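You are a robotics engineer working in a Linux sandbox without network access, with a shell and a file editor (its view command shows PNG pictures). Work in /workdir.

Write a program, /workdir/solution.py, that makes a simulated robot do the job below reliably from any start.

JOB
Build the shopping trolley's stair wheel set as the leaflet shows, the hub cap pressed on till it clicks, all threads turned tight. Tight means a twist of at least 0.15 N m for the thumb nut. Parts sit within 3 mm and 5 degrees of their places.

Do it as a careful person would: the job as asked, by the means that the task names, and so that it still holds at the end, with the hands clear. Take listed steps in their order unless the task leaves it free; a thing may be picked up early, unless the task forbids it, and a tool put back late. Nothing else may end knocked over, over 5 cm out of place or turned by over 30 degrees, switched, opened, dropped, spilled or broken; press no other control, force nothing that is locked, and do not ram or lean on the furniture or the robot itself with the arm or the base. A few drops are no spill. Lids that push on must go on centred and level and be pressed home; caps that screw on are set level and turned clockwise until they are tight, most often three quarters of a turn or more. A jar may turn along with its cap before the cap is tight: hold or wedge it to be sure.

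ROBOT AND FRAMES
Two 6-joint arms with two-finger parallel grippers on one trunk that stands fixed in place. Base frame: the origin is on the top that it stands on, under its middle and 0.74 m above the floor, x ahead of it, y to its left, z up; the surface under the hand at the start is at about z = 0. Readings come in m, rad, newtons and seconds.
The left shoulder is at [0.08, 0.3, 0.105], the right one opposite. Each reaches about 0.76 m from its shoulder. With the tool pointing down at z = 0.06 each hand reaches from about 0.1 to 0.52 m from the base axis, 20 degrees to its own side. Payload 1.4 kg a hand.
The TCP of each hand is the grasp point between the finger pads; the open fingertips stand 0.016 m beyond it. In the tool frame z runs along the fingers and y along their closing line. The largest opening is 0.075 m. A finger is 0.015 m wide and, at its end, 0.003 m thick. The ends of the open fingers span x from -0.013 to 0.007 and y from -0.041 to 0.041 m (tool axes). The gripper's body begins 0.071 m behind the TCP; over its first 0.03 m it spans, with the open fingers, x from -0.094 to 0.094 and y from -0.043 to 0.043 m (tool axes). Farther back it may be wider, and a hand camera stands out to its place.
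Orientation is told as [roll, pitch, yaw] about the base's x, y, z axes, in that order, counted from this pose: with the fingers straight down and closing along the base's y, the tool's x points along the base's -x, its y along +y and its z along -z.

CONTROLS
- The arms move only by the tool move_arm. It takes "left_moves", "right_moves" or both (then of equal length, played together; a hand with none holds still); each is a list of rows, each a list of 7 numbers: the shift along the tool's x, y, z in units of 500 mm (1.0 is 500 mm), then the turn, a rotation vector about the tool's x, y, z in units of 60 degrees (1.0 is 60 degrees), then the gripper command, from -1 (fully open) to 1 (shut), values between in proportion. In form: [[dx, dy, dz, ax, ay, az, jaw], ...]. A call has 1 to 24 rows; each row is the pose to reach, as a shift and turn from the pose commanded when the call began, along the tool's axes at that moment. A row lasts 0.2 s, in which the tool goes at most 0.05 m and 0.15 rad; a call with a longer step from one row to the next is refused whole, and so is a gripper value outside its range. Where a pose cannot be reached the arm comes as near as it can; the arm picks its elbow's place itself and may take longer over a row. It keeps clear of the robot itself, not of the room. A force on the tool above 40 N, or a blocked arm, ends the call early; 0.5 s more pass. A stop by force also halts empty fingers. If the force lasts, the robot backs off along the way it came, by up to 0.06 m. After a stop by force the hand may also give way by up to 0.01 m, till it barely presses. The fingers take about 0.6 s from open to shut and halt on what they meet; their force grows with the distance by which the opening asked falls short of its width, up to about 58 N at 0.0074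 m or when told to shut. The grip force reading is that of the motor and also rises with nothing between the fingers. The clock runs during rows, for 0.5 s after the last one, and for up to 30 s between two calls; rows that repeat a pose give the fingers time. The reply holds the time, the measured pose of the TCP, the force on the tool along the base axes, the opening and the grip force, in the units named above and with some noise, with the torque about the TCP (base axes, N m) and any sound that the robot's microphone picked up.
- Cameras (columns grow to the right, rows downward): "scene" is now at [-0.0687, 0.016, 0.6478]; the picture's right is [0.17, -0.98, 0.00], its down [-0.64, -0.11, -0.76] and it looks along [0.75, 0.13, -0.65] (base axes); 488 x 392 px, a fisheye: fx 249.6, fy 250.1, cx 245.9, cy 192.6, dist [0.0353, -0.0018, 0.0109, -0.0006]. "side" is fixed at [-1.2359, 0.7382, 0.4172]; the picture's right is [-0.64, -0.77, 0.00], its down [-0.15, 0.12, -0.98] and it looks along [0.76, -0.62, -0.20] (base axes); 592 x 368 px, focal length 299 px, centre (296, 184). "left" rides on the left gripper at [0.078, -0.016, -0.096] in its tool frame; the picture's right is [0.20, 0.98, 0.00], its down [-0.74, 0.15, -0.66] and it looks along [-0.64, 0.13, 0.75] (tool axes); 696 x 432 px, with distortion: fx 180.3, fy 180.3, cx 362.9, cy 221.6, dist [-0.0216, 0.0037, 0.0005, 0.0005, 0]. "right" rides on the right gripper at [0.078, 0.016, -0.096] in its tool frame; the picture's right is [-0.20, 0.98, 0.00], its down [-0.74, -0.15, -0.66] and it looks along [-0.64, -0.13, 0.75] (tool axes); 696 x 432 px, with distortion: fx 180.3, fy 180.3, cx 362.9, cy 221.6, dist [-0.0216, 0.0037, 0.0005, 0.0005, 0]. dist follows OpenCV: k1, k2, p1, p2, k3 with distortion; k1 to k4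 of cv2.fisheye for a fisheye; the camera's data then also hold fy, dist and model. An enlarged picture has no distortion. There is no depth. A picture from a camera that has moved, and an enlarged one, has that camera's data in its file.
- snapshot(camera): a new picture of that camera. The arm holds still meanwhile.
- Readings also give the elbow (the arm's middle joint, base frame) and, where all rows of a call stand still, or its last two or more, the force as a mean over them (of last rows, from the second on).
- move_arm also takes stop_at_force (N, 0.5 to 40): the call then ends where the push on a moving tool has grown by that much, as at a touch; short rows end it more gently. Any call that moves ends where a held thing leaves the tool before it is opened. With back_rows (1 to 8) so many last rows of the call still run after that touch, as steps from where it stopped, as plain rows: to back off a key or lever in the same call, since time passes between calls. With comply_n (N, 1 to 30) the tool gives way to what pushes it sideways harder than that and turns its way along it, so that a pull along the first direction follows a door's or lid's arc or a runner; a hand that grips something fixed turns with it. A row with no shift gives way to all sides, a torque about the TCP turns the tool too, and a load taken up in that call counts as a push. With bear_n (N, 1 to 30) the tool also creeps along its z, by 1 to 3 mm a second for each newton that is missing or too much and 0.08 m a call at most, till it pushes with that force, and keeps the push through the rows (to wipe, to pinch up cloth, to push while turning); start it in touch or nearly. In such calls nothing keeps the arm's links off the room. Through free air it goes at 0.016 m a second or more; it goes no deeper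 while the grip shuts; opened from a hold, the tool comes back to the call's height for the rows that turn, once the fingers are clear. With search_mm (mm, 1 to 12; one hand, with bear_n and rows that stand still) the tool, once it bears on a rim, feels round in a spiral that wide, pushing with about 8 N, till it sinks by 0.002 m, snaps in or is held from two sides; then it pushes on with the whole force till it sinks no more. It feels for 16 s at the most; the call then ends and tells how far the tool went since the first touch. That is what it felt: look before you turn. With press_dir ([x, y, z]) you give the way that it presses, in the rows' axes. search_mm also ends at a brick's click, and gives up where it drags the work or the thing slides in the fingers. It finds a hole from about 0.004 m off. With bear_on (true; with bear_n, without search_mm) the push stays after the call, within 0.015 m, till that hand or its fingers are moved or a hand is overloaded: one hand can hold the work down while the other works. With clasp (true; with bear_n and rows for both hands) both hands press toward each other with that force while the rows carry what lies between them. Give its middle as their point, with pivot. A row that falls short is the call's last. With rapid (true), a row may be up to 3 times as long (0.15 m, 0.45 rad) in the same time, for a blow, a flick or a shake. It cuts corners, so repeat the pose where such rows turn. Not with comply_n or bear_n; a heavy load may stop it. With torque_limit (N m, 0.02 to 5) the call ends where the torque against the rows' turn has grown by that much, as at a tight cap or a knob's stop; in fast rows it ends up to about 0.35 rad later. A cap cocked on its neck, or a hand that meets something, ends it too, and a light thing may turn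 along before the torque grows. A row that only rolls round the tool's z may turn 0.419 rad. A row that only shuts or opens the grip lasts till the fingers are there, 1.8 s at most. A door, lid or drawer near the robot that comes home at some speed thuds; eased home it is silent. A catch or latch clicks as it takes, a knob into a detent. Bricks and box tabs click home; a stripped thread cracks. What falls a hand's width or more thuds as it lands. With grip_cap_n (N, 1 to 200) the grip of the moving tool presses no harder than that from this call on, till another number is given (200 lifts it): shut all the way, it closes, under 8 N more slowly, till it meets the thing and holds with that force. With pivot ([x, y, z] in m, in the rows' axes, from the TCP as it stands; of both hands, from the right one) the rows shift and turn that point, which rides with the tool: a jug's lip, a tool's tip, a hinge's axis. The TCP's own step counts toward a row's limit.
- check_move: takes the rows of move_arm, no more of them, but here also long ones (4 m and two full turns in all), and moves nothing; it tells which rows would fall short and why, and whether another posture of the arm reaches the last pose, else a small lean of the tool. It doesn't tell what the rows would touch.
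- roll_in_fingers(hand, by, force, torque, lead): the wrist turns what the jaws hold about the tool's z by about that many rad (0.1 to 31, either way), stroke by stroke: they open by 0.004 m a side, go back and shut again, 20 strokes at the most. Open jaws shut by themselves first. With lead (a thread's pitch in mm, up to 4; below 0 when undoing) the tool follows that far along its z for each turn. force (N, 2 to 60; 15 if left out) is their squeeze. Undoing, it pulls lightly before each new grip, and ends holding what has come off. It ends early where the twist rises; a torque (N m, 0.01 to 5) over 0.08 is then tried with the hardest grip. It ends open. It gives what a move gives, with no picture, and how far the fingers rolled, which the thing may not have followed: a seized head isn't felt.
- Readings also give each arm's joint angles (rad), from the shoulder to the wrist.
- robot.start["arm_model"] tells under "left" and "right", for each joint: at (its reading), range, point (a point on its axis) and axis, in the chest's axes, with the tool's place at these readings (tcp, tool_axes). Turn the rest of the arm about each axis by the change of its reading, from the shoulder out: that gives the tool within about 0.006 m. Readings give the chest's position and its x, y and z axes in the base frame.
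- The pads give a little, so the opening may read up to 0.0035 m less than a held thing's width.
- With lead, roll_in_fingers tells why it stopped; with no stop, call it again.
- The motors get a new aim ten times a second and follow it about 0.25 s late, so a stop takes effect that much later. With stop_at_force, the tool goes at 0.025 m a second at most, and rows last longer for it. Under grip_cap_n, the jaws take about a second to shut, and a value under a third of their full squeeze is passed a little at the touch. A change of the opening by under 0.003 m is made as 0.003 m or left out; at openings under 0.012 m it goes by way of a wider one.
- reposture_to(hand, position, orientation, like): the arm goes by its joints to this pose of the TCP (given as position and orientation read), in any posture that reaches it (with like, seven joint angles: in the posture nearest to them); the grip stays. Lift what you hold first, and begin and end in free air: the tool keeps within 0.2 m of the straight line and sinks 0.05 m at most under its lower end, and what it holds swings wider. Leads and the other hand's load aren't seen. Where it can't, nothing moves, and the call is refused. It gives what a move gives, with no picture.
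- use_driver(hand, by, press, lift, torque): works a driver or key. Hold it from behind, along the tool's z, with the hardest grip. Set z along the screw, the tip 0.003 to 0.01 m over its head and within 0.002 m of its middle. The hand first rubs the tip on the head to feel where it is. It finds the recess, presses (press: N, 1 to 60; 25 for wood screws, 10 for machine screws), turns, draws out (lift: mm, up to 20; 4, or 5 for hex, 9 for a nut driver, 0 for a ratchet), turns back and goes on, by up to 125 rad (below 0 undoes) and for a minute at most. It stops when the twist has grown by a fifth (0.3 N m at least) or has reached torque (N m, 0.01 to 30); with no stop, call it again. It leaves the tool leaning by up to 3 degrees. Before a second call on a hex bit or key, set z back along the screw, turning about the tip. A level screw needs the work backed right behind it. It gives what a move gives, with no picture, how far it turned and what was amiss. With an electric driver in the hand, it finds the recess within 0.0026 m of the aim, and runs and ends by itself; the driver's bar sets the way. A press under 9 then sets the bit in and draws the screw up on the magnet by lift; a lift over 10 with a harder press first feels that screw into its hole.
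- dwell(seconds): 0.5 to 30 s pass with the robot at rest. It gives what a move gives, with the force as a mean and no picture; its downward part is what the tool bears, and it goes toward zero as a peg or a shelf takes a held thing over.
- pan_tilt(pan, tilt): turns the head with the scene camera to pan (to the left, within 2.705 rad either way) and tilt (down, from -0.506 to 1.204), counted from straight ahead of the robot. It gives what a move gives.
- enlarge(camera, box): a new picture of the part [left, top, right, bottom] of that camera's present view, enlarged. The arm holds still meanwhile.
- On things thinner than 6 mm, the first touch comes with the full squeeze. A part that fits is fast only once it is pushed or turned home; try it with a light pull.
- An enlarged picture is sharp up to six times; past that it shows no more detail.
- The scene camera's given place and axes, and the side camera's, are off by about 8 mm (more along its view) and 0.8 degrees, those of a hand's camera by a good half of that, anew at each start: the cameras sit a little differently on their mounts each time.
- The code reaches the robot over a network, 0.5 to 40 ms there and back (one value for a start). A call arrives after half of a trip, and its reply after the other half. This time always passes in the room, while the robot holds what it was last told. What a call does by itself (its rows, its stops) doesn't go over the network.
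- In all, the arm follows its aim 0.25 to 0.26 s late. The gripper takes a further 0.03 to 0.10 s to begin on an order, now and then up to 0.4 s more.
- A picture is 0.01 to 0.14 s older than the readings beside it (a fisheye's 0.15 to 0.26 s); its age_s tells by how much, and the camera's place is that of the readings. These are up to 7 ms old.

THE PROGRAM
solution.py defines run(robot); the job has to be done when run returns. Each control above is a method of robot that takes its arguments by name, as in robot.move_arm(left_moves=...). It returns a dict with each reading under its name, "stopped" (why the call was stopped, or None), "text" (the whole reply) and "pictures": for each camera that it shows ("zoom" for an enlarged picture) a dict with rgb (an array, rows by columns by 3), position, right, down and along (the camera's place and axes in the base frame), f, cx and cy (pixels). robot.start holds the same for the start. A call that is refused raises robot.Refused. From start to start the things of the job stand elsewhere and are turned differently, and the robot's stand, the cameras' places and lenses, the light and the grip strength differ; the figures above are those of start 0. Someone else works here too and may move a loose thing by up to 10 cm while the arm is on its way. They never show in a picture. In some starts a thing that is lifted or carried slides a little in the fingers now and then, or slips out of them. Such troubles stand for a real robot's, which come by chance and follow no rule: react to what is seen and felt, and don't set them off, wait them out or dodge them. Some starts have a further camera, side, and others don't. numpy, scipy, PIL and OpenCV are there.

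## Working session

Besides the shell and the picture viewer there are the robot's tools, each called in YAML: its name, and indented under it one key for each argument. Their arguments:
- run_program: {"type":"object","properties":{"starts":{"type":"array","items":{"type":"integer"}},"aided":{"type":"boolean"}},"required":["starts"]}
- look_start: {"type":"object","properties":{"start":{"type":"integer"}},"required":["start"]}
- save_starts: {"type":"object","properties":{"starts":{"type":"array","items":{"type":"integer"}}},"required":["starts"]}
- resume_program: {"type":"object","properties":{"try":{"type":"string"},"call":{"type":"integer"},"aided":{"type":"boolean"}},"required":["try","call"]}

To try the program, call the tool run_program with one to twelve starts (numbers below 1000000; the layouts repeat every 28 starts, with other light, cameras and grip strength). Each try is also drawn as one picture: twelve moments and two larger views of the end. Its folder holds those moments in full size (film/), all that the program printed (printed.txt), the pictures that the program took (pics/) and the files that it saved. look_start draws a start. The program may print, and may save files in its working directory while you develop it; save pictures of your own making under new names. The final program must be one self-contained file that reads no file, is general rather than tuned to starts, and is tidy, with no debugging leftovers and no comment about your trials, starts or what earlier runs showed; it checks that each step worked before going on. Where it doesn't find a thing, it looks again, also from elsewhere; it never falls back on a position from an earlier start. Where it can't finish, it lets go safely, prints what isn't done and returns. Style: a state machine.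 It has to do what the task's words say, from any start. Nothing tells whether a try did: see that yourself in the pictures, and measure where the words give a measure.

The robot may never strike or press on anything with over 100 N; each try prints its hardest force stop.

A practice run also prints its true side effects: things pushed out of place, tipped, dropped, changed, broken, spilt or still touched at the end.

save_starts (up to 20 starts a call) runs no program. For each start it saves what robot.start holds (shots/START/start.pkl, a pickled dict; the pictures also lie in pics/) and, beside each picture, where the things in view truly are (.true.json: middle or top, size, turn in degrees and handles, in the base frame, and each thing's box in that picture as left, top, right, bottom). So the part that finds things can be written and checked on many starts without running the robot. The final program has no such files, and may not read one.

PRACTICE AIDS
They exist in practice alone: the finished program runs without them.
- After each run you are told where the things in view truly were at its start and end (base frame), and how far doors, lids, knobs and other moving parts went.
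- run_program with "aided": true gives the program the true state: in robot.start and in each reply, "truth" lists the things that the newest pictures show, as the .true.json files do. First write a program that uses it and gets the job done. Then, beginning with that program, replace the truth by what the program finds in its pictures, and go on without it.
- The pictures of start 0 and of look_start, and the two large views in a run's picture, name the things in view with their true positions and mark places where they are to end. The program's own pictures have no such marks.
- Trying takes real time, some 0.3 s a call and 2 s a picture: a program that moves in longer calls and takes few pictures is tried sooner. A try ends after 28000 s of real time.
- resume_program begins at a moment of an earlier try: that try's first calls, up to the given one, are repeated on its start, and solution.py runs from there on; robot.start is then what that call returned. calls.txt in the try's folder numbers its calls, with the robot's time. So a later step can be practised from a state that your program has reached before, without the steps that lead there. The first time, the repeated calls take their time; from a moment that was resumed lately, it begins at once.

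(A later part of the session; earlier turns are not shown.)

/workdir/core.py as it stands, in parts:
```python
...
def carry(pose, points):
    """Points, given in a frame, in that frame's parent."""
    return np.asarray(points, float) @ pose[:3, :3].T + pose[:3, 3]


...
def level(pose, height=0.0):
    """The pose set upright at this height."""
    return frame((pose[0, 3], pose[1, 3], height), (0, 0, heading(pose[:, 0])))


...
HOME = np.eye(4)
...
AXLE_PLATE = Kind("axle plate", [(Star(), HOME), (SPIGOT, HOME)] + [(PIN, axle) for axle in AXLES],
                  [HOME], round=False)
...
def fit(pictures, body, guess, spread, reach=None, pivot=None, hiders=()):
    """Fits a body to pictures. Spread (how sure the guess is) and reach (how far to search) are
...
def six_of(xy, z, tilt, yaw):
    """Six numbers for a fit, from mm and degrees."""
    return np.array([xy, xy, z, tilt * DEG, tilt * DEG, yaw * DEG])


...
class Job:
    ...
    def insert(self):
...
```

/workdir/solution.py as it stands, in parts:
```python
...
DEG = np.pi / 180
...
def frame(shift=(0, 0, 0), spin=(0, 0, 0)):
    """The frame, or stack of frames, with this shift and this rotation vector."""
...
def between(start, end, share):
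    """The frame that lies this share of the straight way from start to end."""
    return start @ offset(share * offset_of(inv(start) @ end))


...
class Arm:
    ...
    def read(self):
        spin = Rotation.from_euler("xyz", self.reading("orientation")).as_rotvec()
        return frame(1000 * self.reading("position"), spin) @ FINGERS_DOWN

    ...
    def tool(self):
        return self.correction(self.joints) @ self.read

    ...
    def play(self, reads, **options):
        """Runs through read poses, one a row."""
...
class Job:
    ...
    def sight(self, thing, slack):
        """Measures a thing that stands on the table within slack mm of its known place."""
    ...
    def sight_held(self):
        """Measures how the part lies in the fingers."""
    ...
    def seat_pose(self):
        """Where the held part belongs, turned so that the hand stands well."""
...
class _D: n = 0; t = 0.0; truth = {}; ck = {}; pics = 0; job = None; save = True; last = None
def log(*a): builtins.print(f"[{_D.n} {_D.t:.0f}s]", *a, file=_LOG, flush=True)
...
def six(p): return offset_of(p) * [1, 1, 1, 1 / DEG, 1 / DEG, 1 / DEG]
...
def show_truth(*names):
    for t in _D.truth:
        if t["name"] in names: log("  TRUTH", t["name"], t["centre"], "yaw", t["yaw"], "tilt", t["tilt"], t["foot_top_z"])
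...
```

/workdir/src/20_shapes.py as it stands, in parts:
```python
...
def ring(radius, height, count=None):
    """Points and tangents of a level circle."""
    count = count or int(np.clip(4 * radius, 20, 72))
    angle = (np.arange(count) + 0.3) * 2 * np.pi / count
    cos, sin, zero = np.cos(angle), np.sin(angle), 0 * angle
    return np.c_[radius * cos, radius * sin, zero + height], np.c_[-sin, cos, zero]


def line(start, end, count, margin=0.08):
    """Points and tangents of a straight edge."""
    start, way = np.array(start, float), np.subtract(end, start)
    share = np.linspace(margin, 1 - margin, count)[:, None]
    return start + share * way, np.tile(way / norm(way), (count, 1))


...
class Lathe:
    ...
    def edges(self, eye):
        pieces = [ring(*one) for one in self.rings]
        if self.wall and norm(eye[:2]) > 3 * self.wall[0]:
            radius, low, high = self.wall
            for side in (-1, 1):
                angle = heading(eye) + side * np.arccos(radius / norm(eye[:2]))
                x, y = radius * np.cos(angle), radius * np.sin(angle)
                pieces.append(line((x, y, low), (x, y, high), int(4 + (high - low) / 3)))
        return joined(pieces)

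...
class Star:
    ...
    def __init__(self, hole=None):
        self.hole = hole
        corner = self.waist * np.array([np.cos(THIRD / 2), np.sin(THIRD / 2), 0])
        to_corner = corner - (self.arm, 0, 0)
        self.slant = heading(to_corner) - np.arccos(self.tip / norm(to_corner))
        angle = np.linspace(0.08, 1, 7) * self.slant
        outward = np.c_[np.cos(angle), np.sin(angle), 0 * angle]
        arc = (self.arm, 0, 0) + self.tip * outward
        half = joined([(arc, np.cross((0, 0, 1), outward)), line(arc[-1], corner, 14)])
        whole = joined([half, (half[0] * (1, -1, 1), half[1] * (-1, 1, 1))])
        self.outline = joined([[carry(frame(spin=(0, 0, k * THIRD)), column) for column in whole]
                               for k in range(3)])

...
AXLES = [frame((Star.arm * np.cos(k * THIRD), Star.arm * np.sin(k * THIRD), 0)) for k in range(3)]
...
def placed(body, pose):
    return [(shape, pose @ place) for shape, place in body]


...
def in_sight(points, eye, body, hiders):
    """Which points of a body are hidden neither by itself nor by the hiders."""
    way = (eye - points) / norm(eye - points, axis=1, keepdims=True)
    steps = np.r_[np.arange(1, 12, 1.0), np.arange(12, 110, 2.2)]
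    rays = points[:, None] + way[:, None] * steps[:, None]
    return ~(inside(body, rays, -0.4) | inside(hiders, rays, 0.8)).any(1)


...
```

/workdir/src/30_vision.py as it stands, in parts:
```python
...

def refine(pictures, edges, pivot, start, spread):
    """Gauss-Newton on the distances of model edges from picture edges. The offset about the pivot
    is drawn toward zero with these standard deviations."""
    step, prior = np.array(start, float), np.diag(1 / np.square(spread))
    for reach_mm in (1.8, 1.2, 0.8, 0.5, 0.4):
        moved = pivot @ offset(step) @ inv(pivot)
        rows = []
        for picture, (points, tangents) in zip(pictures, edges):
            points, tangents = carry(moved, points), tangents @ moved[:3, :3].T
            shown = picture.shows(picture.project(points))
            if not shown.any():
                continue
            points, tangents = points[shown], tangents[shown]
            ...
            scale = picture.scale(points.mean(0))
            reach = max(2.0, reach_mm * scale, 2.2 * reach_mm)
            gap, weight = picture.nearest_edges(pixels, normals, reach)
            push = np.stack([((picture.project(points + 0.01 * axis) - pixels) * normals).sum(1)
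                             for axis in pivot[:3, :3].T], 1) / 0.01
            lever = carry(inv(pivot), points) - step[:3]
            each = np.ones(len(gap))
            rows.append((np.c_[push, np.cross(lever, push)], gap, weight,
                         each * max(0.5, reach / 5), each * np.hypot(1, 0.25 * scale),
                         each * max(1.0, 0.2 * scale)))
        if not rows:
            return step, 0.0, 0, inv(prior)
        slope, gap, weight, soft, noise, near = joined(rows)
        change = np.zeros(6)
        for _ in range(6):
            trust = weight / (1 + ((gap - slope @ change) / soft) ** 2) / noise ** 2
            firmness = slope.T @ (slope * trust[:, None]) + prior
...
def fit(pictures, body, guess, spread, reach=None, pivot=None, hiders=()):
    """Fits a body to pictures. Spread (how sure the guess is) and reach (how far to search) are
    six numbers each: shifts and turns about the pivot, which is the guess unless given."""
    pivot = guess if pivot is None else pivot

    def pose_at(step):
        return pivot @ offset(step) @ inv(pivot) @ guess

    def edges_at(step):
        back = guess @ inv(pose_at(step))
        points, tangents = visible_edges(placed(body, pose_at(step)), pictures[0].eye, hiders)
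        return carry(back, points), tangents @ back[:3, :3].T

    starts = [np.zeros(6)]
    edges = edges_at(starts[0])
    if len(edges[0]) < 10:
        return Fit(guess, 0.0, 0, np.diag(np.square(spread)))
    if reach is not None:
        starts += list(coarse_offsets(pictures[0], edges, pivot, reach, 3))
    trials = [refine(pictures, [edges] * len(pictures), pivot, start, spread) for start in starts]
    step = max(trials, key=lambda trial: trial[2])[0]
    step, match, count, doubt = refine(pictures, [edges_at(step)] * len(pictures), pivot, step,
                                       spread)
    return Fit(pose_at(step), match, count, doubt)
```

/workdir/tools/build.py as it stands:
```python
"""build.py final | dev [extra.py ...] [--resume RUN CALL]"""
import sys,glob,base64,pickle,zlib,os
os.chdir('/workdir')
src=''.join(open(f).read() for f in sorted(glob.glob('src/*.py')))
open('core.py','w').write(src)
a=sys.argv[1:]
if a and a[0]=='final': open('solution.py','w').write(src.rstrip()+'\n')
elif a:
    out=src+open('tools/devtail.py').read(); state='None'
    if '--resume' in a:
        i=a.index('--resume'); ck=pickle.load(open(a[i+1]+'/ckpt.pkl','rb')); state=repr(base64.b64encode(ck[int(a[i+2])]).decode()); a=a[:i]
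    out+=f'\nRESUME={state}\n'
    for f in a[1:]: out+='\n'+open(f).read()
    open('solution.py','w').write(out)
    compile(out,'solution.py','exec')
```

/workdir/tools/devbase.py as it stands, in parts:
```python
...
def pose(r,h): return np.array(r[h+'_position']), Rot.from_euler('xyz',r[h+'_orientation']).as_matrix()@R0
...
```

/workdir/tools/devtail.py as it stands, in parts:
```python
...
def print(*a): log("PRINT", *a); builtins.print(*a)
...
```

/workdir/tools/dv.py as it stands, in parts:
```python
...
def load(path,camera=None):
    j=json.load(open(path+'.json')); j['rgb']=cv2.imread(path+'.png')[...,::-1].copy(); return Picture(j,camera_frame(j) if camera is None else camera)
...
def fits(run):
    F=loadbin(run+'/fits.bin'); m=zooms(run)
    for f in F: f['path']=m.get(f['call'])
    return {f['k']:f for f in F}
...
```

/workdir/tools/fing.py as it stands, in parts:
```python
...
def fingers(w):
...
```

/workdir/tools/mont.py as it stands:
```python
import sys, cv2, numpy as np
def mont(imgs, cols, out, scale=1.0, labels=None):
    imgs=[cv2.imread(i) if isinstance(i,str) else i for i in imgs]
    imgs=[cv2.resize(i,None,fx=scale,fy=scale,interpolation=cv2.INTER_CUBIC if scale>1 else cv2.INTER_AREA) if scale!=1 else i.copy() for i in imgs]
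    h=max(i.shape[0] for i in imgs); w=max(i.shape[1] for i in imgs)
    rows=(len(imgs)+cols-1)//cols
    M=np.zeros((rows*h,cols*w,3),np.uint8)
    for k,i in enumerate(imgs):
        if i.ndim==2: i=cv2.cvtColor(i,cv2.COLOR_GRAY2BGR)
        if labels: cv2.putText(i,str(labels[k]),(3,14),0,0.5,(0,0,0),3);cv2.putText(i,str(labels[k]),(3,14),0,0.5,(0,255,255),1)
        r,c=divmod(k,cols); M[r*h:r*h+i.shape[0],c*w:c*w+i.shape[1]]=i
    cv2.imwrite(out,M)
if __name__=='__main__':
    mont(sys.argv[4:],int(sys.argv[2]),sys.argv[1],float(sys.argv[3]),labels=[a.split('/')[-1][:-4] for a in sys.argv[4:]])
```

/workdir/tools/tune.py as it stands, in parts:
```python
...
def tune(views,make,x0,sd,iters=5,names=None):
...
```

```bash
cd /workdir && awk -F'[][ ]' '$2>=212 && $2<=222' runs/011_start0/dev.txt | cut -c1-190;  awk -F'[][ ]' '$2>=258 && $2<=266' runs/011_start0/dev.txt | cut -c1-190; awk -F'[][ ]' '$2>=126 && $2<=137' runs/011_start0/dev.txt | cut -c1-190 | grep insert; python3 - <<'E'
import sys; sys.path.insert(0,'/workdir/tools')
from dv import *
F=fits('runs/011_start0')
mont([F[k]['path']+'.png' for k in (49,50,67,37)],2,'view/a.png',1.1)
E
```

```text
[212 230s]   fit 47 sight<align match 0.69 n 361 step [ 0.08  0.11  0.29 -0.23  0.21  0.18] sd [0.06 0.07 0.15 0.1  0.07 0.04]
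[212 230s]   fit 48 sight<align match 0.88 n 175 step [-0.13  0.09 -0.19  0.11  0.09 -0.01] sd [0.07 0.1  0.18 0.12 0.08 0.05]
[212 230s] align [-0.02  0.11 60.93 -0.21  0.03  0.07]
[212 230s] STATE insert wheel
[212 230s] insert [-0.02  0.11 60.93 -0.21  0.03  0.07] lag -2.6974543862976788
[213 231s]     move_arm 3  [307.1 336.6 112.1] F [1.5, 0.1, 1.0] M [0.01, 0.01, -0.01] w 25.1 21.6  
[213 231s] insert [ 1.76  0.24 58.09 -0.14 -0.19  0.07] lag -1.497454386297676
[214 232s]     move_arm 3  [307.5 336.9 108.7] F [1.0, -0.3, 2.0] M [0.03, 0.07, -0.04] w 25.1 21.2  
[214 232s] insert [ 1.25 -0.23 54.71 -0.22 -0.08  0.14] lag -0.8974543862976816
[215 234s]     move_arm 3  [307.2 336.9 104.5] F [2.0, 0.8, -0.8] M [0.0, 0.0, 0.02] w 25.1 21.0  
[215 234s] insert [ 1.4  -0.17 50.54 -0.2   0.04  0.13] lag -1.0974543862976844
[216 235s]     move_arm 3  [307.5 336.1  94.9] F [0.2, 0.6, 0.3] M [-0.02, 0.0, -0.04] w 25.1 21.1  
[216 235s] insert [ 0.84  0.64 40.97 -0.15  0.43  0.07] lag -0.697454386297693
[217 236s]     move_arm 3  [306.9 336.   90.3] F [1.6, 0.4, 4.5] M [0.0, 0.02, -0.02] w 25.1 20.7  
[217 236s] insert [ 0.95  0.62 36.44 -0.28  1.    0.02] lag 4.702545613702327
[218 237s]     move_arm 3  [307.1 335.7  87.9] F [2.6, 1.1, 11.5] M [-0.07, -0.02, -0.02] w 25.1 21.1  
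[218 237s] insert [ 0.7   0.89 34.04 -0.33  1.1   0.07] lag 12.302545613702321
[219 237s]   fit 49 sight_held<insert match 0.89 n 168 step [-0.02  0.01  0.01 -0.   -0.01  0.  ] sd [0.09 0.05 0.11 0.22 0.19 0.01]
[219 237s] STATE release wheel
[220 238s]     move_arm 2  [306.5 336.   88.5] F [-2.5, -0.1, -0.5] M [0.0, -0.02, 0.0] w 25.1 20.8  
[221 239s]     move_arm 1  [306.7 335.8  88.5] F [-3.1, 0.1, -0.9] M [0.0, 0.01, -0.02] w 38.1 0.0  
[222 241s]     move_arm 7  [305.9 335.7 125.1] F [-0.7, -0.5, -0.7] M [-0.02, 0.02, 0.0] w 38.1 0.0  
[258 271s]   fit 65 sight<align match 0.53 n 349 step [ 0.17 -0.27  1.05 -0.2   0.17 -0.15] sd [0.09 0.07 0.15 0.1  0.09 0.06]
[258 271s]   fit 66 sight<align match 0.76 n 120 step [-0.09 -0.05 -0.06 -0.1  -0.08  0.1 ] sd [0.12 0.1  0.24 0.11 0.11 0.09]
[258 271s] align [ 0.13 -0.41 61.81  0.01  0.07  0.11]
[258 271s] STATE insert wheel
[258 271s] insert [ 0.13 -0.41 61.81  0.01  0.07  0.11] lag -1.7703850489612307
[259 272s]     move_arm 3  [225.1 401.4 114.7] F [0.3, -0.6, -0.3] M [0.0, 0.0, -0.02] w 25.1 21.5  
[259 272s] insert [-1.05 -0.1  59.73  0.05  0.31  0.23] lag 0.12961495103877496
[260 273s]     move_arm 3  [225.2 400.9 110. ] F [0.4, -0.7, 0.0] M [-0.01, 0.02, -0.01] w 25.1 21.5  
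[260 273s] insert [-0.72  0.21 55.07  0.04  0.31  0.35] lag -0.5703850489612279
[261 274s]     move_arm 3  [225.3 401.7 106.4] F [1.8, 0.1, 0.2] M [-0.03, 0.04, 0.06] w 25.1 21.3  
[261 274s] insert [-1.4  -0.12 51.45  0.02  0.19  0.35] lag -0.1703850489612364
[262 276s]     move_arm 3  [224.7 401.8  97.8] F [-0.6, -0.4, -0.1] M [-0.01, 0.03, -0.02] w 25.1 21.4  
[262 276s] insert [-1.22 -0.68 42.83 -0.02  0.22  0.41] lag 1.2296149510387693
[263 277s]     move_arm 3  [225.3 401.7  96.1] F [3.5, 0.8, 10.2] M [-0.12, 0.01, 0.03] w 25.1 21.5  
[263 277s] insert [-1.52  0.1  41.18  0.22  0.35  0.29] lag 9.52961495103878
[264 277s]   fit 67 sight_held<insert match 0.91 n 173 step [-0.    0.   -0.02  0.04  0.14 -0.  ] sd [0.09 0.05 0.11 0.22 0.19 0.01]
[264 277s] STATE release wheel
[265 278s]     move_arm 2  [224.9 401.9  96.5] F [0.7, -0.5, 1.2] M [-0.01, -0.02, 0.0] w 25.1 21.2  
[266 278s]     move_arm 1  [224.6 402.1  96.3] F [-0.5, -0.3, -0.1] M [-0.02, 0.01, 0.01] w 38.1 0.1  
[126 146s] insert [-0.8  -0.43 58.24 -0.13 -0.03 -0.04] lag -0.8689688826678719
[127 147s] insert [-0.89 -1.05 54.35 -0.1   0.1   0.13] lag -0.7689688826678776
[128 148s] insert [-1.16 -1.62 50.71 -0.06  0.22  0.13] lag -0.36896888266787187
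[129 150s] insert [-0.41 -1.09 41.89  0.19 -0.08  0.24] lag 0.7310311173321367
[130 151s] insert [-0.41 -0.88 31.21  0.16 -0.05  0.24] lag 0.031031117332133817
[131 152s] insert [-0.92 -0.48 21.8   0.19 -0.09  0.36] lag 0.6310311173321281
[132 153s] insert [-0.24 -0.8  11.54  0.2  -0.09  0.24] lag 0.331031117332131
[133 154s] insert [-0.6   0.14  7.62  0.13 -0.    0.36] lag 0.4310311173321253
[134 155s] insert [-0.99 -0.42  3.4   0.19 -0.09  0.36] lag 0.23103111733212245
[135 156s] insert [-0.84 -0.55  1.22  0.2  -0.08  0.36] lag 2.0310311173321267
[136 157s] insert [-0.85 -0.34  1.14  0.2  -0.09  0.36] lag 5.931031117332125
[137 158s] insert [-0.67 -0.51  0.93  0.24 -0.13  0.24] lag 9.731031117332122
```

View /workdir/view/a.png

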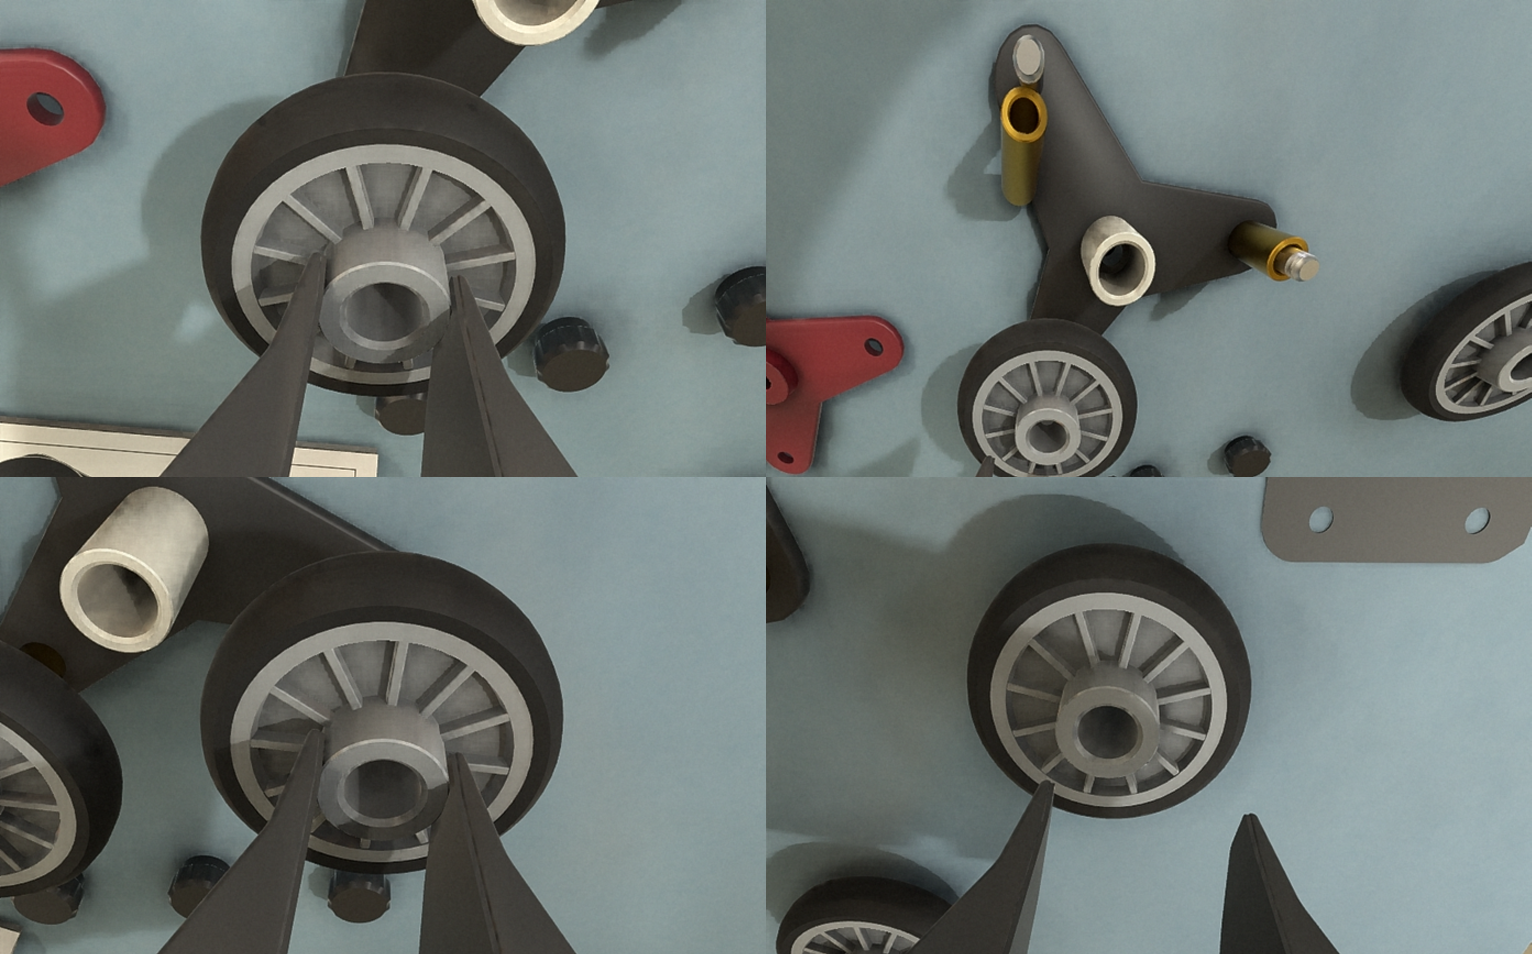

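```bash
cd /workdir && sed -n '1,3p;88,96p;$p' runs/011_start0/calls.txt; tail -3 runs/011_start0/dev.txt | cut -c1-100; grep -n "STATE insert wheel" runs/011_start0/dev.txt;  grep -n " 23[0-9].[0-9] s" runs/011_start0/calls.txt
```

```text
1 2.4 s move_arm
2 2.4 s enlarge
3 2.7 s enlarge
88 108.7 s enlarge
89 109.7 s move_arm
90 111.2 s move_arm
91 111.2 s enlarge
92 111.3 s check_move
93 115.4 s move_arm
94 115.4 s enlarge
95 116.7 s move_arm
96 117.6 s move_arm
394 397.8 s enlarge
[394 398s]   fit 103 sight_held<insert match 0.95 n 54 step [ 0.01  0.01 -0.   -0.04  0.01  0.  ] sd
[394 398s] STATE screw thumb nut
[394 398s] cpu 17.225796347
194:[212 230s] STATE insert wheel
268:[258 271s] STATE insert wheel
336:[303 312s] STATE insert wheel
212:212 230.0 s enlarge
213:213 231.3 s move_arm
214:214 232.4 s move_arm
215:215 233.5 s move_arm
216:216 234.7 s move_arm
217:217 235.8 s move_arm
218:218 236.9 s move_arm
219:219 236.9 s enlarge
220:220 237.9 s move_arm
221:221 238.8 s move_arm
```

```bash
cd /workdir && cat > /tmp/x3.py <<'E'
RESUME_STATE='probe'
def probe(self):
    arm=self.arm; arm.aim=frame((0,0,-42))@arm.aim; _D.n=218
    seat=self.seat_pose()
    def rep(tag): log(tag,six(inv(seat)@arm.tool@self.held),'lag',arm.read[2,3]-arm.aim[2,3])
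    rep('start')
    def go(d,spin=0,rows=2):
        c=frame(arm.aim[:3,3]); aim=frame(d)@c@frame(spin=(0,0,spin*DEG))@inv(c)@arm.aim
        arm.play([between(arm.aim,aim,(k+1)/rows) for k in range(rows)]+[aim]); rep(f'{d} {spin}')
    go((0,0,4))
    for s in (8,-16,16,-8): go((0,0,0),s,4)
    for k in range(3): go((0,0,-5))
    for s in (15,-30,15): go((0,0,0),s,6)
    for k in range(4): go((0,0,-5))
    self.sight_held(); self.sight(self.axle,2); show_truth('trolley wheel','brass bush','axle plate')
Job.probe=probe
E
python3 tools/build.py dev /tmp/x3.py --resume runs/011_start0 212; sed -i 's/^def _dummy//' solution.py
```

```text
(no output)
```

resume_program:
  try: "011_start0"
  call: 218
  aided: true

```text
start 0: the program ran to its end; ended at 258 s after 17 calls; force stops 0; side effects: stair wheel0 is still touched; picture: runs/013_start0/film.png
truly, at the start (base frame, m): axle plate middle [0.265, 0.342, 0.032], turned -99.0 degrees; spacer tube middle [0.121, 0.052, 0.033], turned 166.0 degrees; brass bush middle [0.157, 0.197, 0.033], turned 166.0 degrees; trolley wheel middle [0.134, 0.43, 0.02], turned 164.0 degrees; brass bush middle [0.145, 0.151, 0.033], turned 166.0 degrees; trolley wheel middle [0.229, 0.543, 0.02], turned 179.0 degrees; brass bush middle [0.134, 0.104, 0.033], turned 166.0 degrees; trolley wheel middle [0.454, 0.572, 0.02], turned -164.0 degrees; outer plate middle [0.349, 0.152, 0.01], turned -88.0 degrees; thumb nut middle [0.409, 0.379, 0.009], turned -166.0 degrees; thumb nut middle [0.368, 0.426, 0.009], turned -178.0 degrees; thumb nut middle [0.328, 0.475, 0.009], turned 157.0 degrees; hub cap middle [0.335, 0.037, 0.008], turned -156.0 degrees; centre post middle [0.42, -0.305, 0.04], turned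 180.0 degrees; flan mould middle [0.35, -0.26, 0.025], turned 180.0 degrees; carrying knob middle [0.43, -0.22, 0.011], turned -180.0 degrees
truly, at the end (base frame, m): axle plate middle [0.265, 0.342, 0.032], turned -99.0 degrees; spacer tube middle [0.25, 0.345, 0.028], turned -108.0 degrees; brass bush middle [0.309, 0.335, 0.028], turned -165.0 degrees; trolley wheel middle [0.309, 0.335, 0.041], turned 90.0 degrees; brass bush middle [0.228, 0.401, 0.028], turned -108.0 degrees; trolley wheel middle [0.229, 0.543, 0.02], turned 179.0 degrees; brass bush middle [0.231, 0.301, 0.029], turned 165.0 degrees; trolley wheel middle [0.454, 0.572, 0.02], turned -164.0 degrees; outer plate middle [0.373, 0.196, 0.01], turned -90.0 degrees; thumb nut middle [0.409, 0.379, 0.009], turned -166.0 degrees; thumb nut middle [0.368, 0.426, 0.009], turned -178.0 degrees; thumb nut middle [0.328, 0.475, 0.009], turned 157.0 degrees; hub cap middle [0.335, 0.037, 0.008], turned -156.0 degrees; centre post middle [0.42, -0.305, 0.04], turned 180.0 degrees; flan mould middle [0.35, -0.26, 0.025], turned 180.0 degrees; carrying knob middle [0.43, -0.22, 0.011], turned -180.0 degrees
```

```bash
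cd /workdir && cut -c1-150 runs/013_start0/dev.txt
```

```text
[212 0s] STATE probe wheel
[218 0s] start [ 0.69  1.09 34.05 -0.33  1.1   0.07] lag 12.302545613702321
[219 238s]     move_arm 3  [307.  335.8  88.1] F [1.6, -0.7, 6.3] M [-0.08, -0.02, -0.01] w 25.1 21.3  
[219 238s] (0, 0, 4) 0 [ 0.75  0.81 34.27 -0.27  1.11  0.13] lag 8.50254561370231
[220 240s]     move_arm 5  [306.2 335.9  87.7] F [-1.2, -0.5, 5.7] M [-0.05, -0.06, -0.03] w 25.1 21.0  
[220 240s] (0, 0, 0) 8 [ 1.11  0.47 34.08 -0.38  1.01  7.37] lag 8.102545613702318
[221 241s]     move_arm 5  [306.7 336.1  88.2] F [2.3, 0.4, 8.2] M [-0.05, -0.01, 0.03] w 25.1 21.2  
[221 241s] (0, 0, 0) -16 [ 1.17  0.45 34.12 -0.57  1.59 -7.16] lag 8.602545613702318
[222 242s]     move_arm 5  [307.  336.   87.7] F [-4.2, -2.0, 4.5] M [-0.04, -0.08, 0.03] w 25.1 20.7  
[222 242s] (0, 0, 0) 16 [ 0.48  0.42 34.09 -0.29  0.73  7.66] lag 8.102545613702318
[223 244s]     move_arm 5  [306.8 335.8  87.8] F [1.4, -0.8, 7.7] M [-0.09, -0.02, 0.07] w 25.1 21.6  
[223 244s] (0, 0, 0) -8 [ 0.86  0.86 34.03 -0.2   1.08  0.82] lag 8.202545613702313
[224 245s]     move_arm 3  [307.1 335.6  87.4] F [2.1, 0.1, 11.9] M [-0.1, -0.09, 0.03] w 25.1 21.3  
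[224 245s] (0, 0, -5) 0 [ 0.58  1.04 33.62 -0.25  1.08  0.76] lag 12.802545613702321
[225 246s]     move_arm 3  [307.  335.9  86. ] F [1.3, 0.3, 15.2] M [-0.06, -0.03, 0.08] w 25.1 20.9  
[225 246s] (0, 0, -5) 0 [ 0.64  0.63 32.17 -0.37  1.2   0.53] lag 16.402545613702316
[226 247s]     move_arm 3  [306.9 335.7  84.2] F [0.8, 0.2, 16.3] M [-0.1, -0.05, 0.02] w 25.1 21.0  
[226 247s] (0, 0, -5) 0 [ 0.62  0.82 30.39 -0.38  1.32  0.48] lag 19.60254561370232
[227 249s]     move_arm 7  [306.3 335.8  81.9] F [-3.1, -0.9, 11.4] M [-0.04, -0.12, -0.06] w 25.1 21.3  
[227 249s] (0, 0, 0) 15 [ 0.4   0.62 28.65 -0.05  0.98 14.24] lag 17.30254561370232
[228 251s]     move_arm 7  [307.1 336.   81.8] F [0.5, 0.2, 13.7] M [-0.1, -0.04, 0.08] w 25.1 20.8  
[228 251s] (0, 0, 0) -30 [  0.39   0.29  27.6   -1.02   2.65 -13.98] lag 17.202545613702313
[229 253s]     move_arm 7  [306.7 336.8  80.9] F [-0.3, -0.5, 12.4] M [-0.04, -0.09, -0.06] w 25.1 20.9  
[229 253s] (0, 0, 0) 15 [ 0.37 -0.58 27.06 -0.81  1.95 -0.84] lag 16.30254561370232
[230 254s]     move_arm 3  [306.7 336.8  80.6] F [1.3, -1.4, 15.5] M [-0.07, -0.08, -0.04] w 25.1 20.9  
[230 254s] (0, 0, -5) 0 [ 0.38 -0.6  26.76 -0.81  1.95 -0.84] lag 21.002545613702324
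[231 255s]     move_arm 3  [306.8 336.9  77.1] F [0.0, -0.1, 17.3] M [-0.07, -0.08, -0.03] w 25.1 21.3  
[231 255s] (0, 0, -5) 0 [ 0.13 -0.72 23.28 -0.82  2.13 -0.9 ] lag 22.502545613702324
[232 256s]     move_arm 3  [307.1 336.9  71. ] F [0.6, -1.0, 16.2] M [-0.06, -0.03, 0.0] w 25.1 20.9  
[232 256s] (0, 0, -5) 0 [ 0.04 -0.73 17.14 -0.81  1.81 -0.32] lag 21.402545613702316
[233 258s]     move_arm 3  [307.2 336.9  67.4] F [0.2, -0.8, 17.0] M [-0.12, -0.04, 0.04] w 25.1 21.1  
[233 258s] (0, 0, -5) 0 [ 0.05 -0.78 13.53 -0.8   1.69 -0.26] lag 22.80254561370232
[234 258s]   fit 1 sight_held<probe match 0.93 n 175 step [-0.1   0.03 -0.05 -0.24 -0.29  0.  ] sd [0.09 0.05 0.11 0.22 0.19 0.01]
[235 258s]   fit 2 sight<probe match 0.69 n 322 step [-0.19  0.1   0.05 -0.55  0.2   0.16] sd [0.06 0.09 0.12 0.11 0.08 0.04]
[235 258s]   fit 3 sight<probe match 0.84 n 139 step [-0.1   0.08 -0.64  0.22 -0.   -0.04] sd [0.06 0.11 0.13 0.13 0.08 0.05]
[235 258s]   TRUTH axle plate [0.265, 0.342, 0.032] yaw -99.0 tilt 0 [0.0, 0.064]
[235 258s]   TRUTH brass bush [0.309, 0.335, 0.028] yaw -165.0 tilt 0 [0.007, 0.049]
[235 258s]   TRUTH trolley wheel [0.309, 0.335, 0.041] yaw 90.0 tilt 2 [0.019, 0.063]
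[235 258s]   TRUTH brass bush [0.228, 0.401, 0.028] yaw -108.0 tilt 0 [0.007, 0.049]
[235 258s]   TRUTH trolley wheel [0.229, 0.543, 0.02] yaw 179.0 tilt 0 [0.0, 0.04]
[235 258s]   TRUTH brass bush [0.231, 0.301, 0.029] yaw 165.0 tilt 28 [0.006, 0.051]
[235 258s]   TRUTH trolley wheel [0.454, 0.572, 0.02] yaw -164.0 tilt 0 [0.0, 0.04]
[235 258s] cpu 0.822017416
```

```bash
cd /workdir
python3 - <<'E'
p='/workdir/src/20_shapes.py'; s=open(p).read()
s=s.replace("count = count or int(np.clip(4 * radius, 20, 72))","count = count or int(np.clip(3 * radius, 16, 64))")
s=s.replace("angle = np.linspace(0.08, 1, 7) * self.slant","angle = np.linspace(0.05, 1, 10) * self.slant").replace("line(arc[-1], corner, 14)","line(arc[-1], corner, 20, 0.05)")
s=s.replace("int(4 + (high - low) / 3)","int(4 + (high - low) / 4)")
s=s.replace('''    way = (eye - points) / norm(eye - points, axis=1, keepdims=True)
    steps = np.r_[np.arange(1, 12, 1.0), np.arange(12, 110, 2.2)]
    rays = points[:, None] + way[:, None] * steps[:, None]
''','''    distance = norm(eye - points, axis=1, keepdims=True)
    steps = np.minimum(np.r_[np.arange(1, 12, 1.0), np.arange(12, 200, 2.5)], distance)
    rays = points[:, None] + ((eye - points) / distance)[:, None] * steps[..., None]
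''')
open(p,'w').write(s)
E
python3 tools/build.py; cat > /tmp/b1.py <<'E'
import sys; sys.path.insert(0,'/workdir/tools')
from dv import *
import time
def cases():
    out=[]
    F=fits('runs/010_start0')
    for k in (7,8,9,10,15,17,19,24,26,28): out.append(('010',F[k]))
    F=fits('runs/011_start0')
    for k in (5,8,11,17,23,26,35): out.append(('011',F[k]))
    return out
if __name__=='__main__':
  rng=np.random.default_rng(0); t0=time.time(); n=0
  for run,f in cases():
    p=load(f['path'],f['camera']); own=AXLE_PLATE.body; extra=placed(f['body'][5:],f['pose']); R=[]
    for i in range(6):
        g=frame((*rng.normal(0,1.5,2),0))@level(f['pose'])@frame(spin=(0,0,rng.normal(0,1)*DEG))
        r=fit([p],own,g,six_of(2,.5,.3,1.5),None if len(sys.argv)<2 else six_of(3,0,0,2),hiders=list(f['hiders'])+extra); n+=1
        R.append((r.count,r.match,np.array([carry(r.pose@a,(0,0,64)) for a in AXLES]),r.pose))
    b=max(R,key=lambda r:r[0])
    print(run,f['k'],'best %.2f n%d'%(b[1],b[0]),'dev',np.array([abs(r[2]-b[2]).max() for r in R]),six(b[3]))
  print((time.time()-t0)/n)
E
python3 /tmp/b1.py; python3 /tmp/b1.py 1
```

```text
010 7 best 0.90 n347 dev [0.01 0.01 0.   1.54 4.08 0.02] [257.78 335.07   0.76  -0.17   0.25 -10.04]
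010 8 best 0.88 n341 dev [0.   0.01 0.   0.01 0.01 0.01] [256.15 333.06  -0.12  -0.2    0.12 -10.02]
010 9 best 0.91 n354 dev [0.   2.71 0.01 0.02 3.2  0.  ] [257.89 334.79  -0.19   0.11   0.12 -10.36]
010 10 best 0.90 n261 dev [0.   2.21 2.91 0.01 3.7  2.44] [257.85 335.22   0.     0.13   0.    -9.98]
010 15 best 0.91 n257 dev [0.85 0.03 0.02 0.   0.01 0.85] [255.88 334.62  -0.14  -0.09   0.16  -9.72]
010 17 best 0.93 n241 dev [0.   0.   0.   0.   1.44 0.01] [255.7  334.57   0.    -0.07   0.15  -9.71]
010 19 best 0.93 n270 dev [0.64 0.   1.62 0.01 0.01 0.03] [255.77 334.28   0.11  -0.07   0.21  -9.82]
010 24 best 0.86 n306 dev [0.02 0.   0.02 3.83 4.27 0.02] [256.67 334.63  -0.47   0.04   0.24  -9.74]
010 26 best 0.88 n298 dev [0.01 0.03 0.   0.   0.   1.52] [256.44 334.14  -0.19   0.02   0.26  -9.82]
010 28 best 0.87 n258 dev [2.1  0.   0.01 0.01 0.   2.75] [255.93 334.48   0.04   0.01   0.26  -9.38]
011 5 best 0.90 n278 dev [1.   0.01 1.67 2.29 0.   1.19] [257.07 335.09   0.11  -0.19   0.09  -9.16]
011 8 best 0.92 n276 dev [0.01 0.01 0.   0.01 3.93 0.  ] [256.37 334.17   0.41  -0.24   0.2   -9.38]
011 11 best 0.91 n269 dev [0.   5.17 0.   0.02 0.   2.7 ] [256.6  334.61   0.31  -0.23   0.16  -9.32]
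011 17 best 0.84 n240 dev [2.7  5.6  1.55 2.74 2.98 0.  ] [256.55 334.24   0.56  -0.22   0.2   -9.45]
011 23 best 0.89 n182 dev [2.11 2.21 4.   0.   0.02 0.01] [256.27 335.07  -0.2   -0.05   0.18  -9.32]
011 26 best 0.88 n165 dev [4.05 0.   0.01 2.77 0.01 0.02] [255.89 335.14  -0.13  -0.     0.18  -9.3 ]
011 35 best 0.91 n185 dev [0.   0.01 0.01 0.93 0.02 6.81] [255.9  334.24  -0.31  -0.     0.32 -10.07]
0.05006062049491733
010 7 best 0.89 n346 dev [0.   0.   0.01 0.01 0.01 0.  ] [257.78 335.06   0.77  -0.18   0.25 -10.04]
010 8 best 0.88 n341 dev [0.   0.01 0.   0.01 0.01 0.01] [256.15 333.06  -0.12  -0.2    0.12 -10.02]
010 9 best 0.91 n355 dev [0.01 0.   0.01 0.01 0.01 0.01] [257.89 334.79  -0.2    0.11   0.12 -10.35]
010 10 best 0.90 n259 dev [0.   0.01 0.01 0.   0.02 0.  ] [257.85 335.22  -0.     0.13   0.    -9.98]
010 15 best 0.91 n257 dev [0.01 0.   0.02 0.01 0.01 0.01] [255.88 334.62  -0.14  -0.09   0.16  -9.71]
010 17 best 0.93 n241 dev [0.   0.   0.   0.   0.   0.01] [255.7  334.57   0.    -0.07   0.15  -9.71]
010 19 best 0.93 n270 dev [0.   0.01 0.01 0.02 0.01 0.  ] [255.76 334.28   0.12  -0.07   0.21  -9.82]
010 24 best 0.85 n302 dev [0.   0.01 0.01 0.01 0.01 0.  ] [256.67 334.64  -0.48   0.06   0.24  -9.74]
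010 26 best 0.88 n298 dev [0.   0.   0.   0.01 0.   0.01] [256.44 334.13  -0.19   0.02   0.26  -9.82]
010 28 best 0.87 n258 dev [0.01 0.   0.01 0.01 0.   0.01] [255.93 334.48   0.04   0.01   0.26  -9.38]
011 5 best 0.89 n275 dev [0.   0.   0.01 0.01 0.01 0.01] [257.07 335.09   0.12  -0.19   0.09  -9.16]
011 8 best 0.92 n276 dev [0.01 0.   0.   0.01 0.01 0.  ] [256.37 334.17   0.41  -0.24   0.2   -9.38]
011 11 best 0.91 n272 dev [0.02 0.   0.02 0.02 0.03 0.03] [256.61 334.61   0.28  -0.23   0.16  -9.32]
011 17 best 0.84 n239 dev [0.   0.95 0.02 0.01 0.01 0.01] [256.55 334.23   0.56  -0.23   0.2   -9.45]
011 23 best 0.89 n183 dev [0.01 0.01 0.   0.03 0.01 0.03] [256.28 335.09  -0.22  -0.04   0.18  -9.31]
011 26 best 0.88 n165 dev [2.23 0.   0.01 0.04 0.01 0.  ] [255.89 335.14  -0.13  -0.     0.18  -9.3 ]
011 35 best 0.91 n185 dev [0.   0.01 0.01 0.   0.02 0.09] [255.9  334.24  -0.31  -0.     0.32 -10.07]
0.10776361063414928
```

```bash
cd /workdir && python3 - <<'E'
p='/workdir/src/30_vision.py'; s=open(p).read()
s=s.replace("def refine(pictures, edges, pivot, start, spread):","def refine(pictures, edges, pivot, start, spread, reaches=(1.8, 1.2, 0.8, 0.5, 0.4)):")
s=s.replace("for reach_mm in (1.8, 1.2, 0.8, 0.5, 0.4):","for reach_mm in reaches:").replace("max(0.5, reach / 5)","max(0.5, reach / 3.5)")
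s=s.replace('''    step = max(trials''','''    trials.append(refine(pictures, [edges] * len(pictures), pivot, starts[0], spread,
                         (4, 3, 2, 1.2, 0.8, 0.5, 0.4)))
    step = max(trials''')
open(p,'w').write(s)
E
python3 tools/build.py; python3 /tmp/b1.py | cut -c1-60;  python3 /tmp/b1.py 1 | cut -c1-60; cat > /tmp/t15.py <<'E'
import sys; sys.path.insert(0,'/workdir/tools')
from dv import *
for run,ks in (('010',(13,14,16,18,22,23,25,27)),('011',(3,4,7,10,13,16,21,22,25,34,39,40,43,49,54,55,58,67))):
    F=fits(f'runs/{run}_start0')
    for k in ks:
        f=F[k]; p=load(f['path'],f['camera']); T=f['tool']
        body=[(getattr(core,n),HOME) for n in ('SPACER','BUSH','WHEEL') if getattr(core,n).radius==f['body'][0][0].radius]
        r=fit([p],body,f['pose'],[3,3,3,1.5*DEG,1.5*DEG,.001],pivot=f['pivot'],hiders=f['hiders'])
        h=inv(T)@r.pose; h0=inv(T)@f['pose']
        print(run,k,body[0][0].radius,'%.2f'%r.match,'was',h0[:3,3],'free',h[:3,3],'axis',h[:2,2]/DEG,'pinch',carry(h,(0,0,h[2,3]-10))[:2],'sd',np.sqrt(np.diag(r.doubt))[:3])
E
python3 /tmp/t15.py
```

```text
010 7 best 0.89 n346 dev [0.   0.   0.01 0.01 0.01 0.01] [25
010 8 best 0.88 n341 dev [0.   0.01 0.   0.01 0.01 0.01] [25
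010 9 best 0.92 n356 dev [0.   0.01 0.   0.01 0.01 0.  ] [25
010 10 best 0.90 n261 dev [0.01 0.01 0.01 0.02 0.03 0.  ] [2
010 15 best 0.91 n258 dev [0.01 0.   0.01 0.   0.   0.01] [2
010 17 best 0.92 n240 dev [0.   0.   0.   0.   0.   0.01] [2
010 19 best 0.93 n270 dev [0.   0.01 0.01 0.02 0.01 0.  ] [2
010 24 best 0.85 n303 dev [0.01 0.01 0.   0.   0.   0.01] [2
010 26 best 0.88 n298 dev [0.   0.   0.   0.   0.   0.01] [2
010 28 best 0.87 n258 dev [0.01 0.01 0.02 0.02 0.01 0.  ] [2
011 5 best 0.89 n275 dev [0.   0.   0.01 0.01 0.   0.01] [25
011 8 best 0.92 n276 dev [0.   0.   0.01 0.   0.01 0.01] [25
011 11 best 0.91 n269 dev [0.   2.   0.01 0.01 0.   0.01] [2
011 17 best 0.84 n240 dev [0.   0.48 0.01 0.01 0.01 0.01] [2
011 23 best 0.89 n183 dev [2.21 0.   0.01 0.02 0.   0.02] [2
011 26 best 0.88 n165 dev [4.08 0.   0.01 2.25 0.01 0.01] [2
011 35 best 0.91 n185 dev [0.   0.01 0.   0.94 0.02 0.03] [2
0.06262660494037703
010 7 best 0.89 n346 dev [0.   0.   0.01 0.01 0.01 0.01] [25
010 8 best 0.88 n341 dev [0.   0.01 0.   0.01 0.01 0.01] [25
010 9 best 0.92 n356 dev [0.   0.01 0.   0.01 0.01 0.  ] [25
010 10 best 0.90 n260 dev [0.   0.01 0.01 0.   0.01 0.  ] [2
010 15 best 0.91 n258 dev [0.01 0.   0.01 0.   0.   0.01] [2
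010 17 best 0.92 n240 dev [0.   0.   0.   0.   0.   0.01] [2
010 19 best 0.93 n270 dev [0.   0.01 0.01 0.01 0.01 0.  ] [2
010 24 best 0.85 n303 dev [0.01 0.01 0.   0.   0.   0.01] [2
010 26 best 0.88 n298 dev [0.   0.   0.   0.   0.   0.01] [2
010 28 best 0.87 n258 dev [0.01 0.01 0.02 0.02 0.01 0.  ] [2
011 5 best 0.89 n275 dev [0.   0.   0.01 0.01 0.   0.01] [25
011 8 best 0.92 n276 dev [0.   0.   0.01 0.   0.01 0.01] [25
011 11 best 0.91 n269 dev [0.   0.01 0.01 0.01 0.   0.01] [2
011 17 best 0.84 n239 dev [0.   1.1  0.01 0.01 0.01 0.01] [2
011 23 best 0.89 n183 dev [0.   0.   0.01 0.02 0.   0.02] [2
011 26 best 0.88 n165 dev [2.27 0.   0.01 0.04 0.01 0.01] [2
011 35 best 0.91 n185 dev [0.   0.01 0.   0.   0.02 0.03] [2
0.11805096327089797
010 13 12.0 0.98 was [ 0.64 -0.28 37.21] free [ 0.4  -0.2  37.75] axis [0.28 0.08] pinch [ 0.54 -0.16] sd [0.22 0.07 0.27]
010 14 12.0 0.98 was [ 0.65 -0.27 37.29] free [ 0.43 -0.22 37.74] axis [0.27 0.1 ] pinch [ 0.56 -0.17] sd [0.22 0.07 0.27]
010 16 12.0 0.98 was [ 0.65 -0.26 37.33] free [ 0.48 -0.22 37.71] axis [0.21 0.13] pinch [ 0.58 -0.16] sd [0.22 0.08 0.28]
010 18 12.0 0.95 was [ 0.62 -0.23 37.38] free [ 0.45 -0.18 37.76] axis [0.14 0.11] pinch [ 0.52 -0.13] sd [0.22 0.07 0.27]
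010 22 6.75 0.88 was [ 1.25 -0.57 40.24] free [ 1.77 -0.67 39.4 ] axis [-0.5   0.62] pinch [ 1.51 -0.35] sd [0.51 0.14 0.64]
010 23 6.75 0.98 was [ 1.36 -0.45 40.21] free [ 1.83 -0.54 39.37] axis [-0.52  0.47] pinch [ 1.56 -0.3 ] sd [0.51 0.14 0.63]
010 25 6.75 0.95 was [ 1.4  -0.34 40.19] free [ 1.99 -0.48 39.13] axis [-0.46  0.3 ] pinch [ 1.76 -0.32] sd [0.53 0.15 0.66]
010 27 6.75 0.86 was [ 1.4  -0.39 40.18] free [ 1.89 -0.48 39.28] axis [-0.45  0.35] pinch [ 1.66 -0.3 ] sd [0.55 0.15 0.69]
011 3 6.75 0.95 was [ 0.99 -0.23 40.63] free [ 1.28 -0.24 40.13] axis [-0.1  -0.12] pinch [ 1.23 -0.3 ] sd [0.52 0.15 0.65]
011 4 6.75 0.95 was [ 0.98 -0.35 40.62] free [ 1.15 -0.41 40.28] axis [-0.13  0.17] pinch [ 1.09 -0.32] sd [0.51 0.14 0.63]
011 7 6.75 0.91 was [ 1.05 -0.21 40.6 ] free [ 1.44 -0.32 39.87] axis [-0.05 -0.09] pinch [ 1.41 -0.37] sd [0.54 0.16 0.67]
011 10 6.75 0.95 was [ 1.04 -0.18 40.59] free [ 1.31 -0.28 40.1 ] axis [-0.15 -0.09] pinch [ 1.24 -0.32] sd [0.54 0.16 0.67]
011 13 6.75 0.95 was [ 1.06 -0.18 40.57] free [ 1.33 -0.29 40.08] axis [-0.14 -0.05] pinch [ 1.25 -0.32] sd [0.54 0.15 0.67]
011 16 6.75 0.91 was [ 1.13 -0.25 40.56] free [ 1.64 -0.39 39.64] axis [-0.06  0.03] pinch [ 1.61 -0.38] sd [0.57 0.16 0.73]
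011 21 6.75 0.91 was [ 0.59 -0.2  40.15] free [ 0.83 -0.17 39.74] axis [ 0.06 -0.21] pinch [ 0.86 -0.28] sd [0.53 0.14 0.65]
011 22 6.75 0.86 was [ 0.58 -0.27 40.15] free [ 0.62 -0.26 40.07] axis [-0.07 -0.02] pinch [ 0.58 -0.27] sd [0.51 0.13 0.62]
011 25 6.75 0.92 was [ 0.61 -0.28 40.14] free [ 0.85 -0.34 39.72] axis [ 0.04 -0.01] pinch [ 0.87 -0.35] sd [0.51 0.14 0.63]
011 34 6.75 0.92 was [ 0.63 -0.29 40.11] free [ 0.86 -0.34 39.69] axis [ 0.05 -0.  ] pinch [ 0.88 -0.34] sd [0.52 0.14 0.64]
011 39 38.0 0.91 was [ 1.48 -0.28 46.01] free [ 1.42 -0.3  46.07] axis [-0.6   0.29] pinch [ 1.04 -0.12] sd [0.12 0.06 0.18]
011 40 38.0 0.94 was [ 1.48 -0.3  46.02] free [ 1.46 -0.34 46.04] axis [-0.6   0.37] pinch [ 1.08 -0.1 ] sd [0.12 0.06 0.17]
011 43 38.0 0.91 was [ 1.47 -0.3  46.02] free [ 1.44 -0.3  46.06] axis [-0.62  0.26] pinch [ 1.05 -0.13] sd [0.12 0.06 0.18]
011 49 38.0 0.90 was [ 1.43 -0.29 46.04] free [ 1.41 -0.28 46.07] axis [-0.59  0.25] pinch [ 1.04 -0.13] sd [0.12 0.06 0.18]
011 54 38.0 0.94 was [ 0.89 -0.11 46.09] free [ 1.13 -0.13 45.86] axis [-0.1  -0.01] pinch [ 1.06 -0.14] sd [0.12 0.06 0.17]
011 55 38.0 0.91 was [ 0.96 -0.11 46.02] free [ 1.12 -0.14 45.86] axis [-0.1   0.03] pinch [ 1.06 -0.12] sd [0.12 0.06 0.17]
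011 58 38.0 0.91 was [ 1.   -0.12 45.98] free [ 1.1  -0.14 45.88] axis [-0.08  0.06] pinch [ 1.06 -0.11] sd [0.12 0.06 0.17]
011 67 38.0 0.92 was [ 1.14 -0.15 45.91] free [ 1.21 -0.17 45.84] axis [-0.23  0.09] pinch [ 1.06 -0.11] sd [0.12 0.06 0.18]
```

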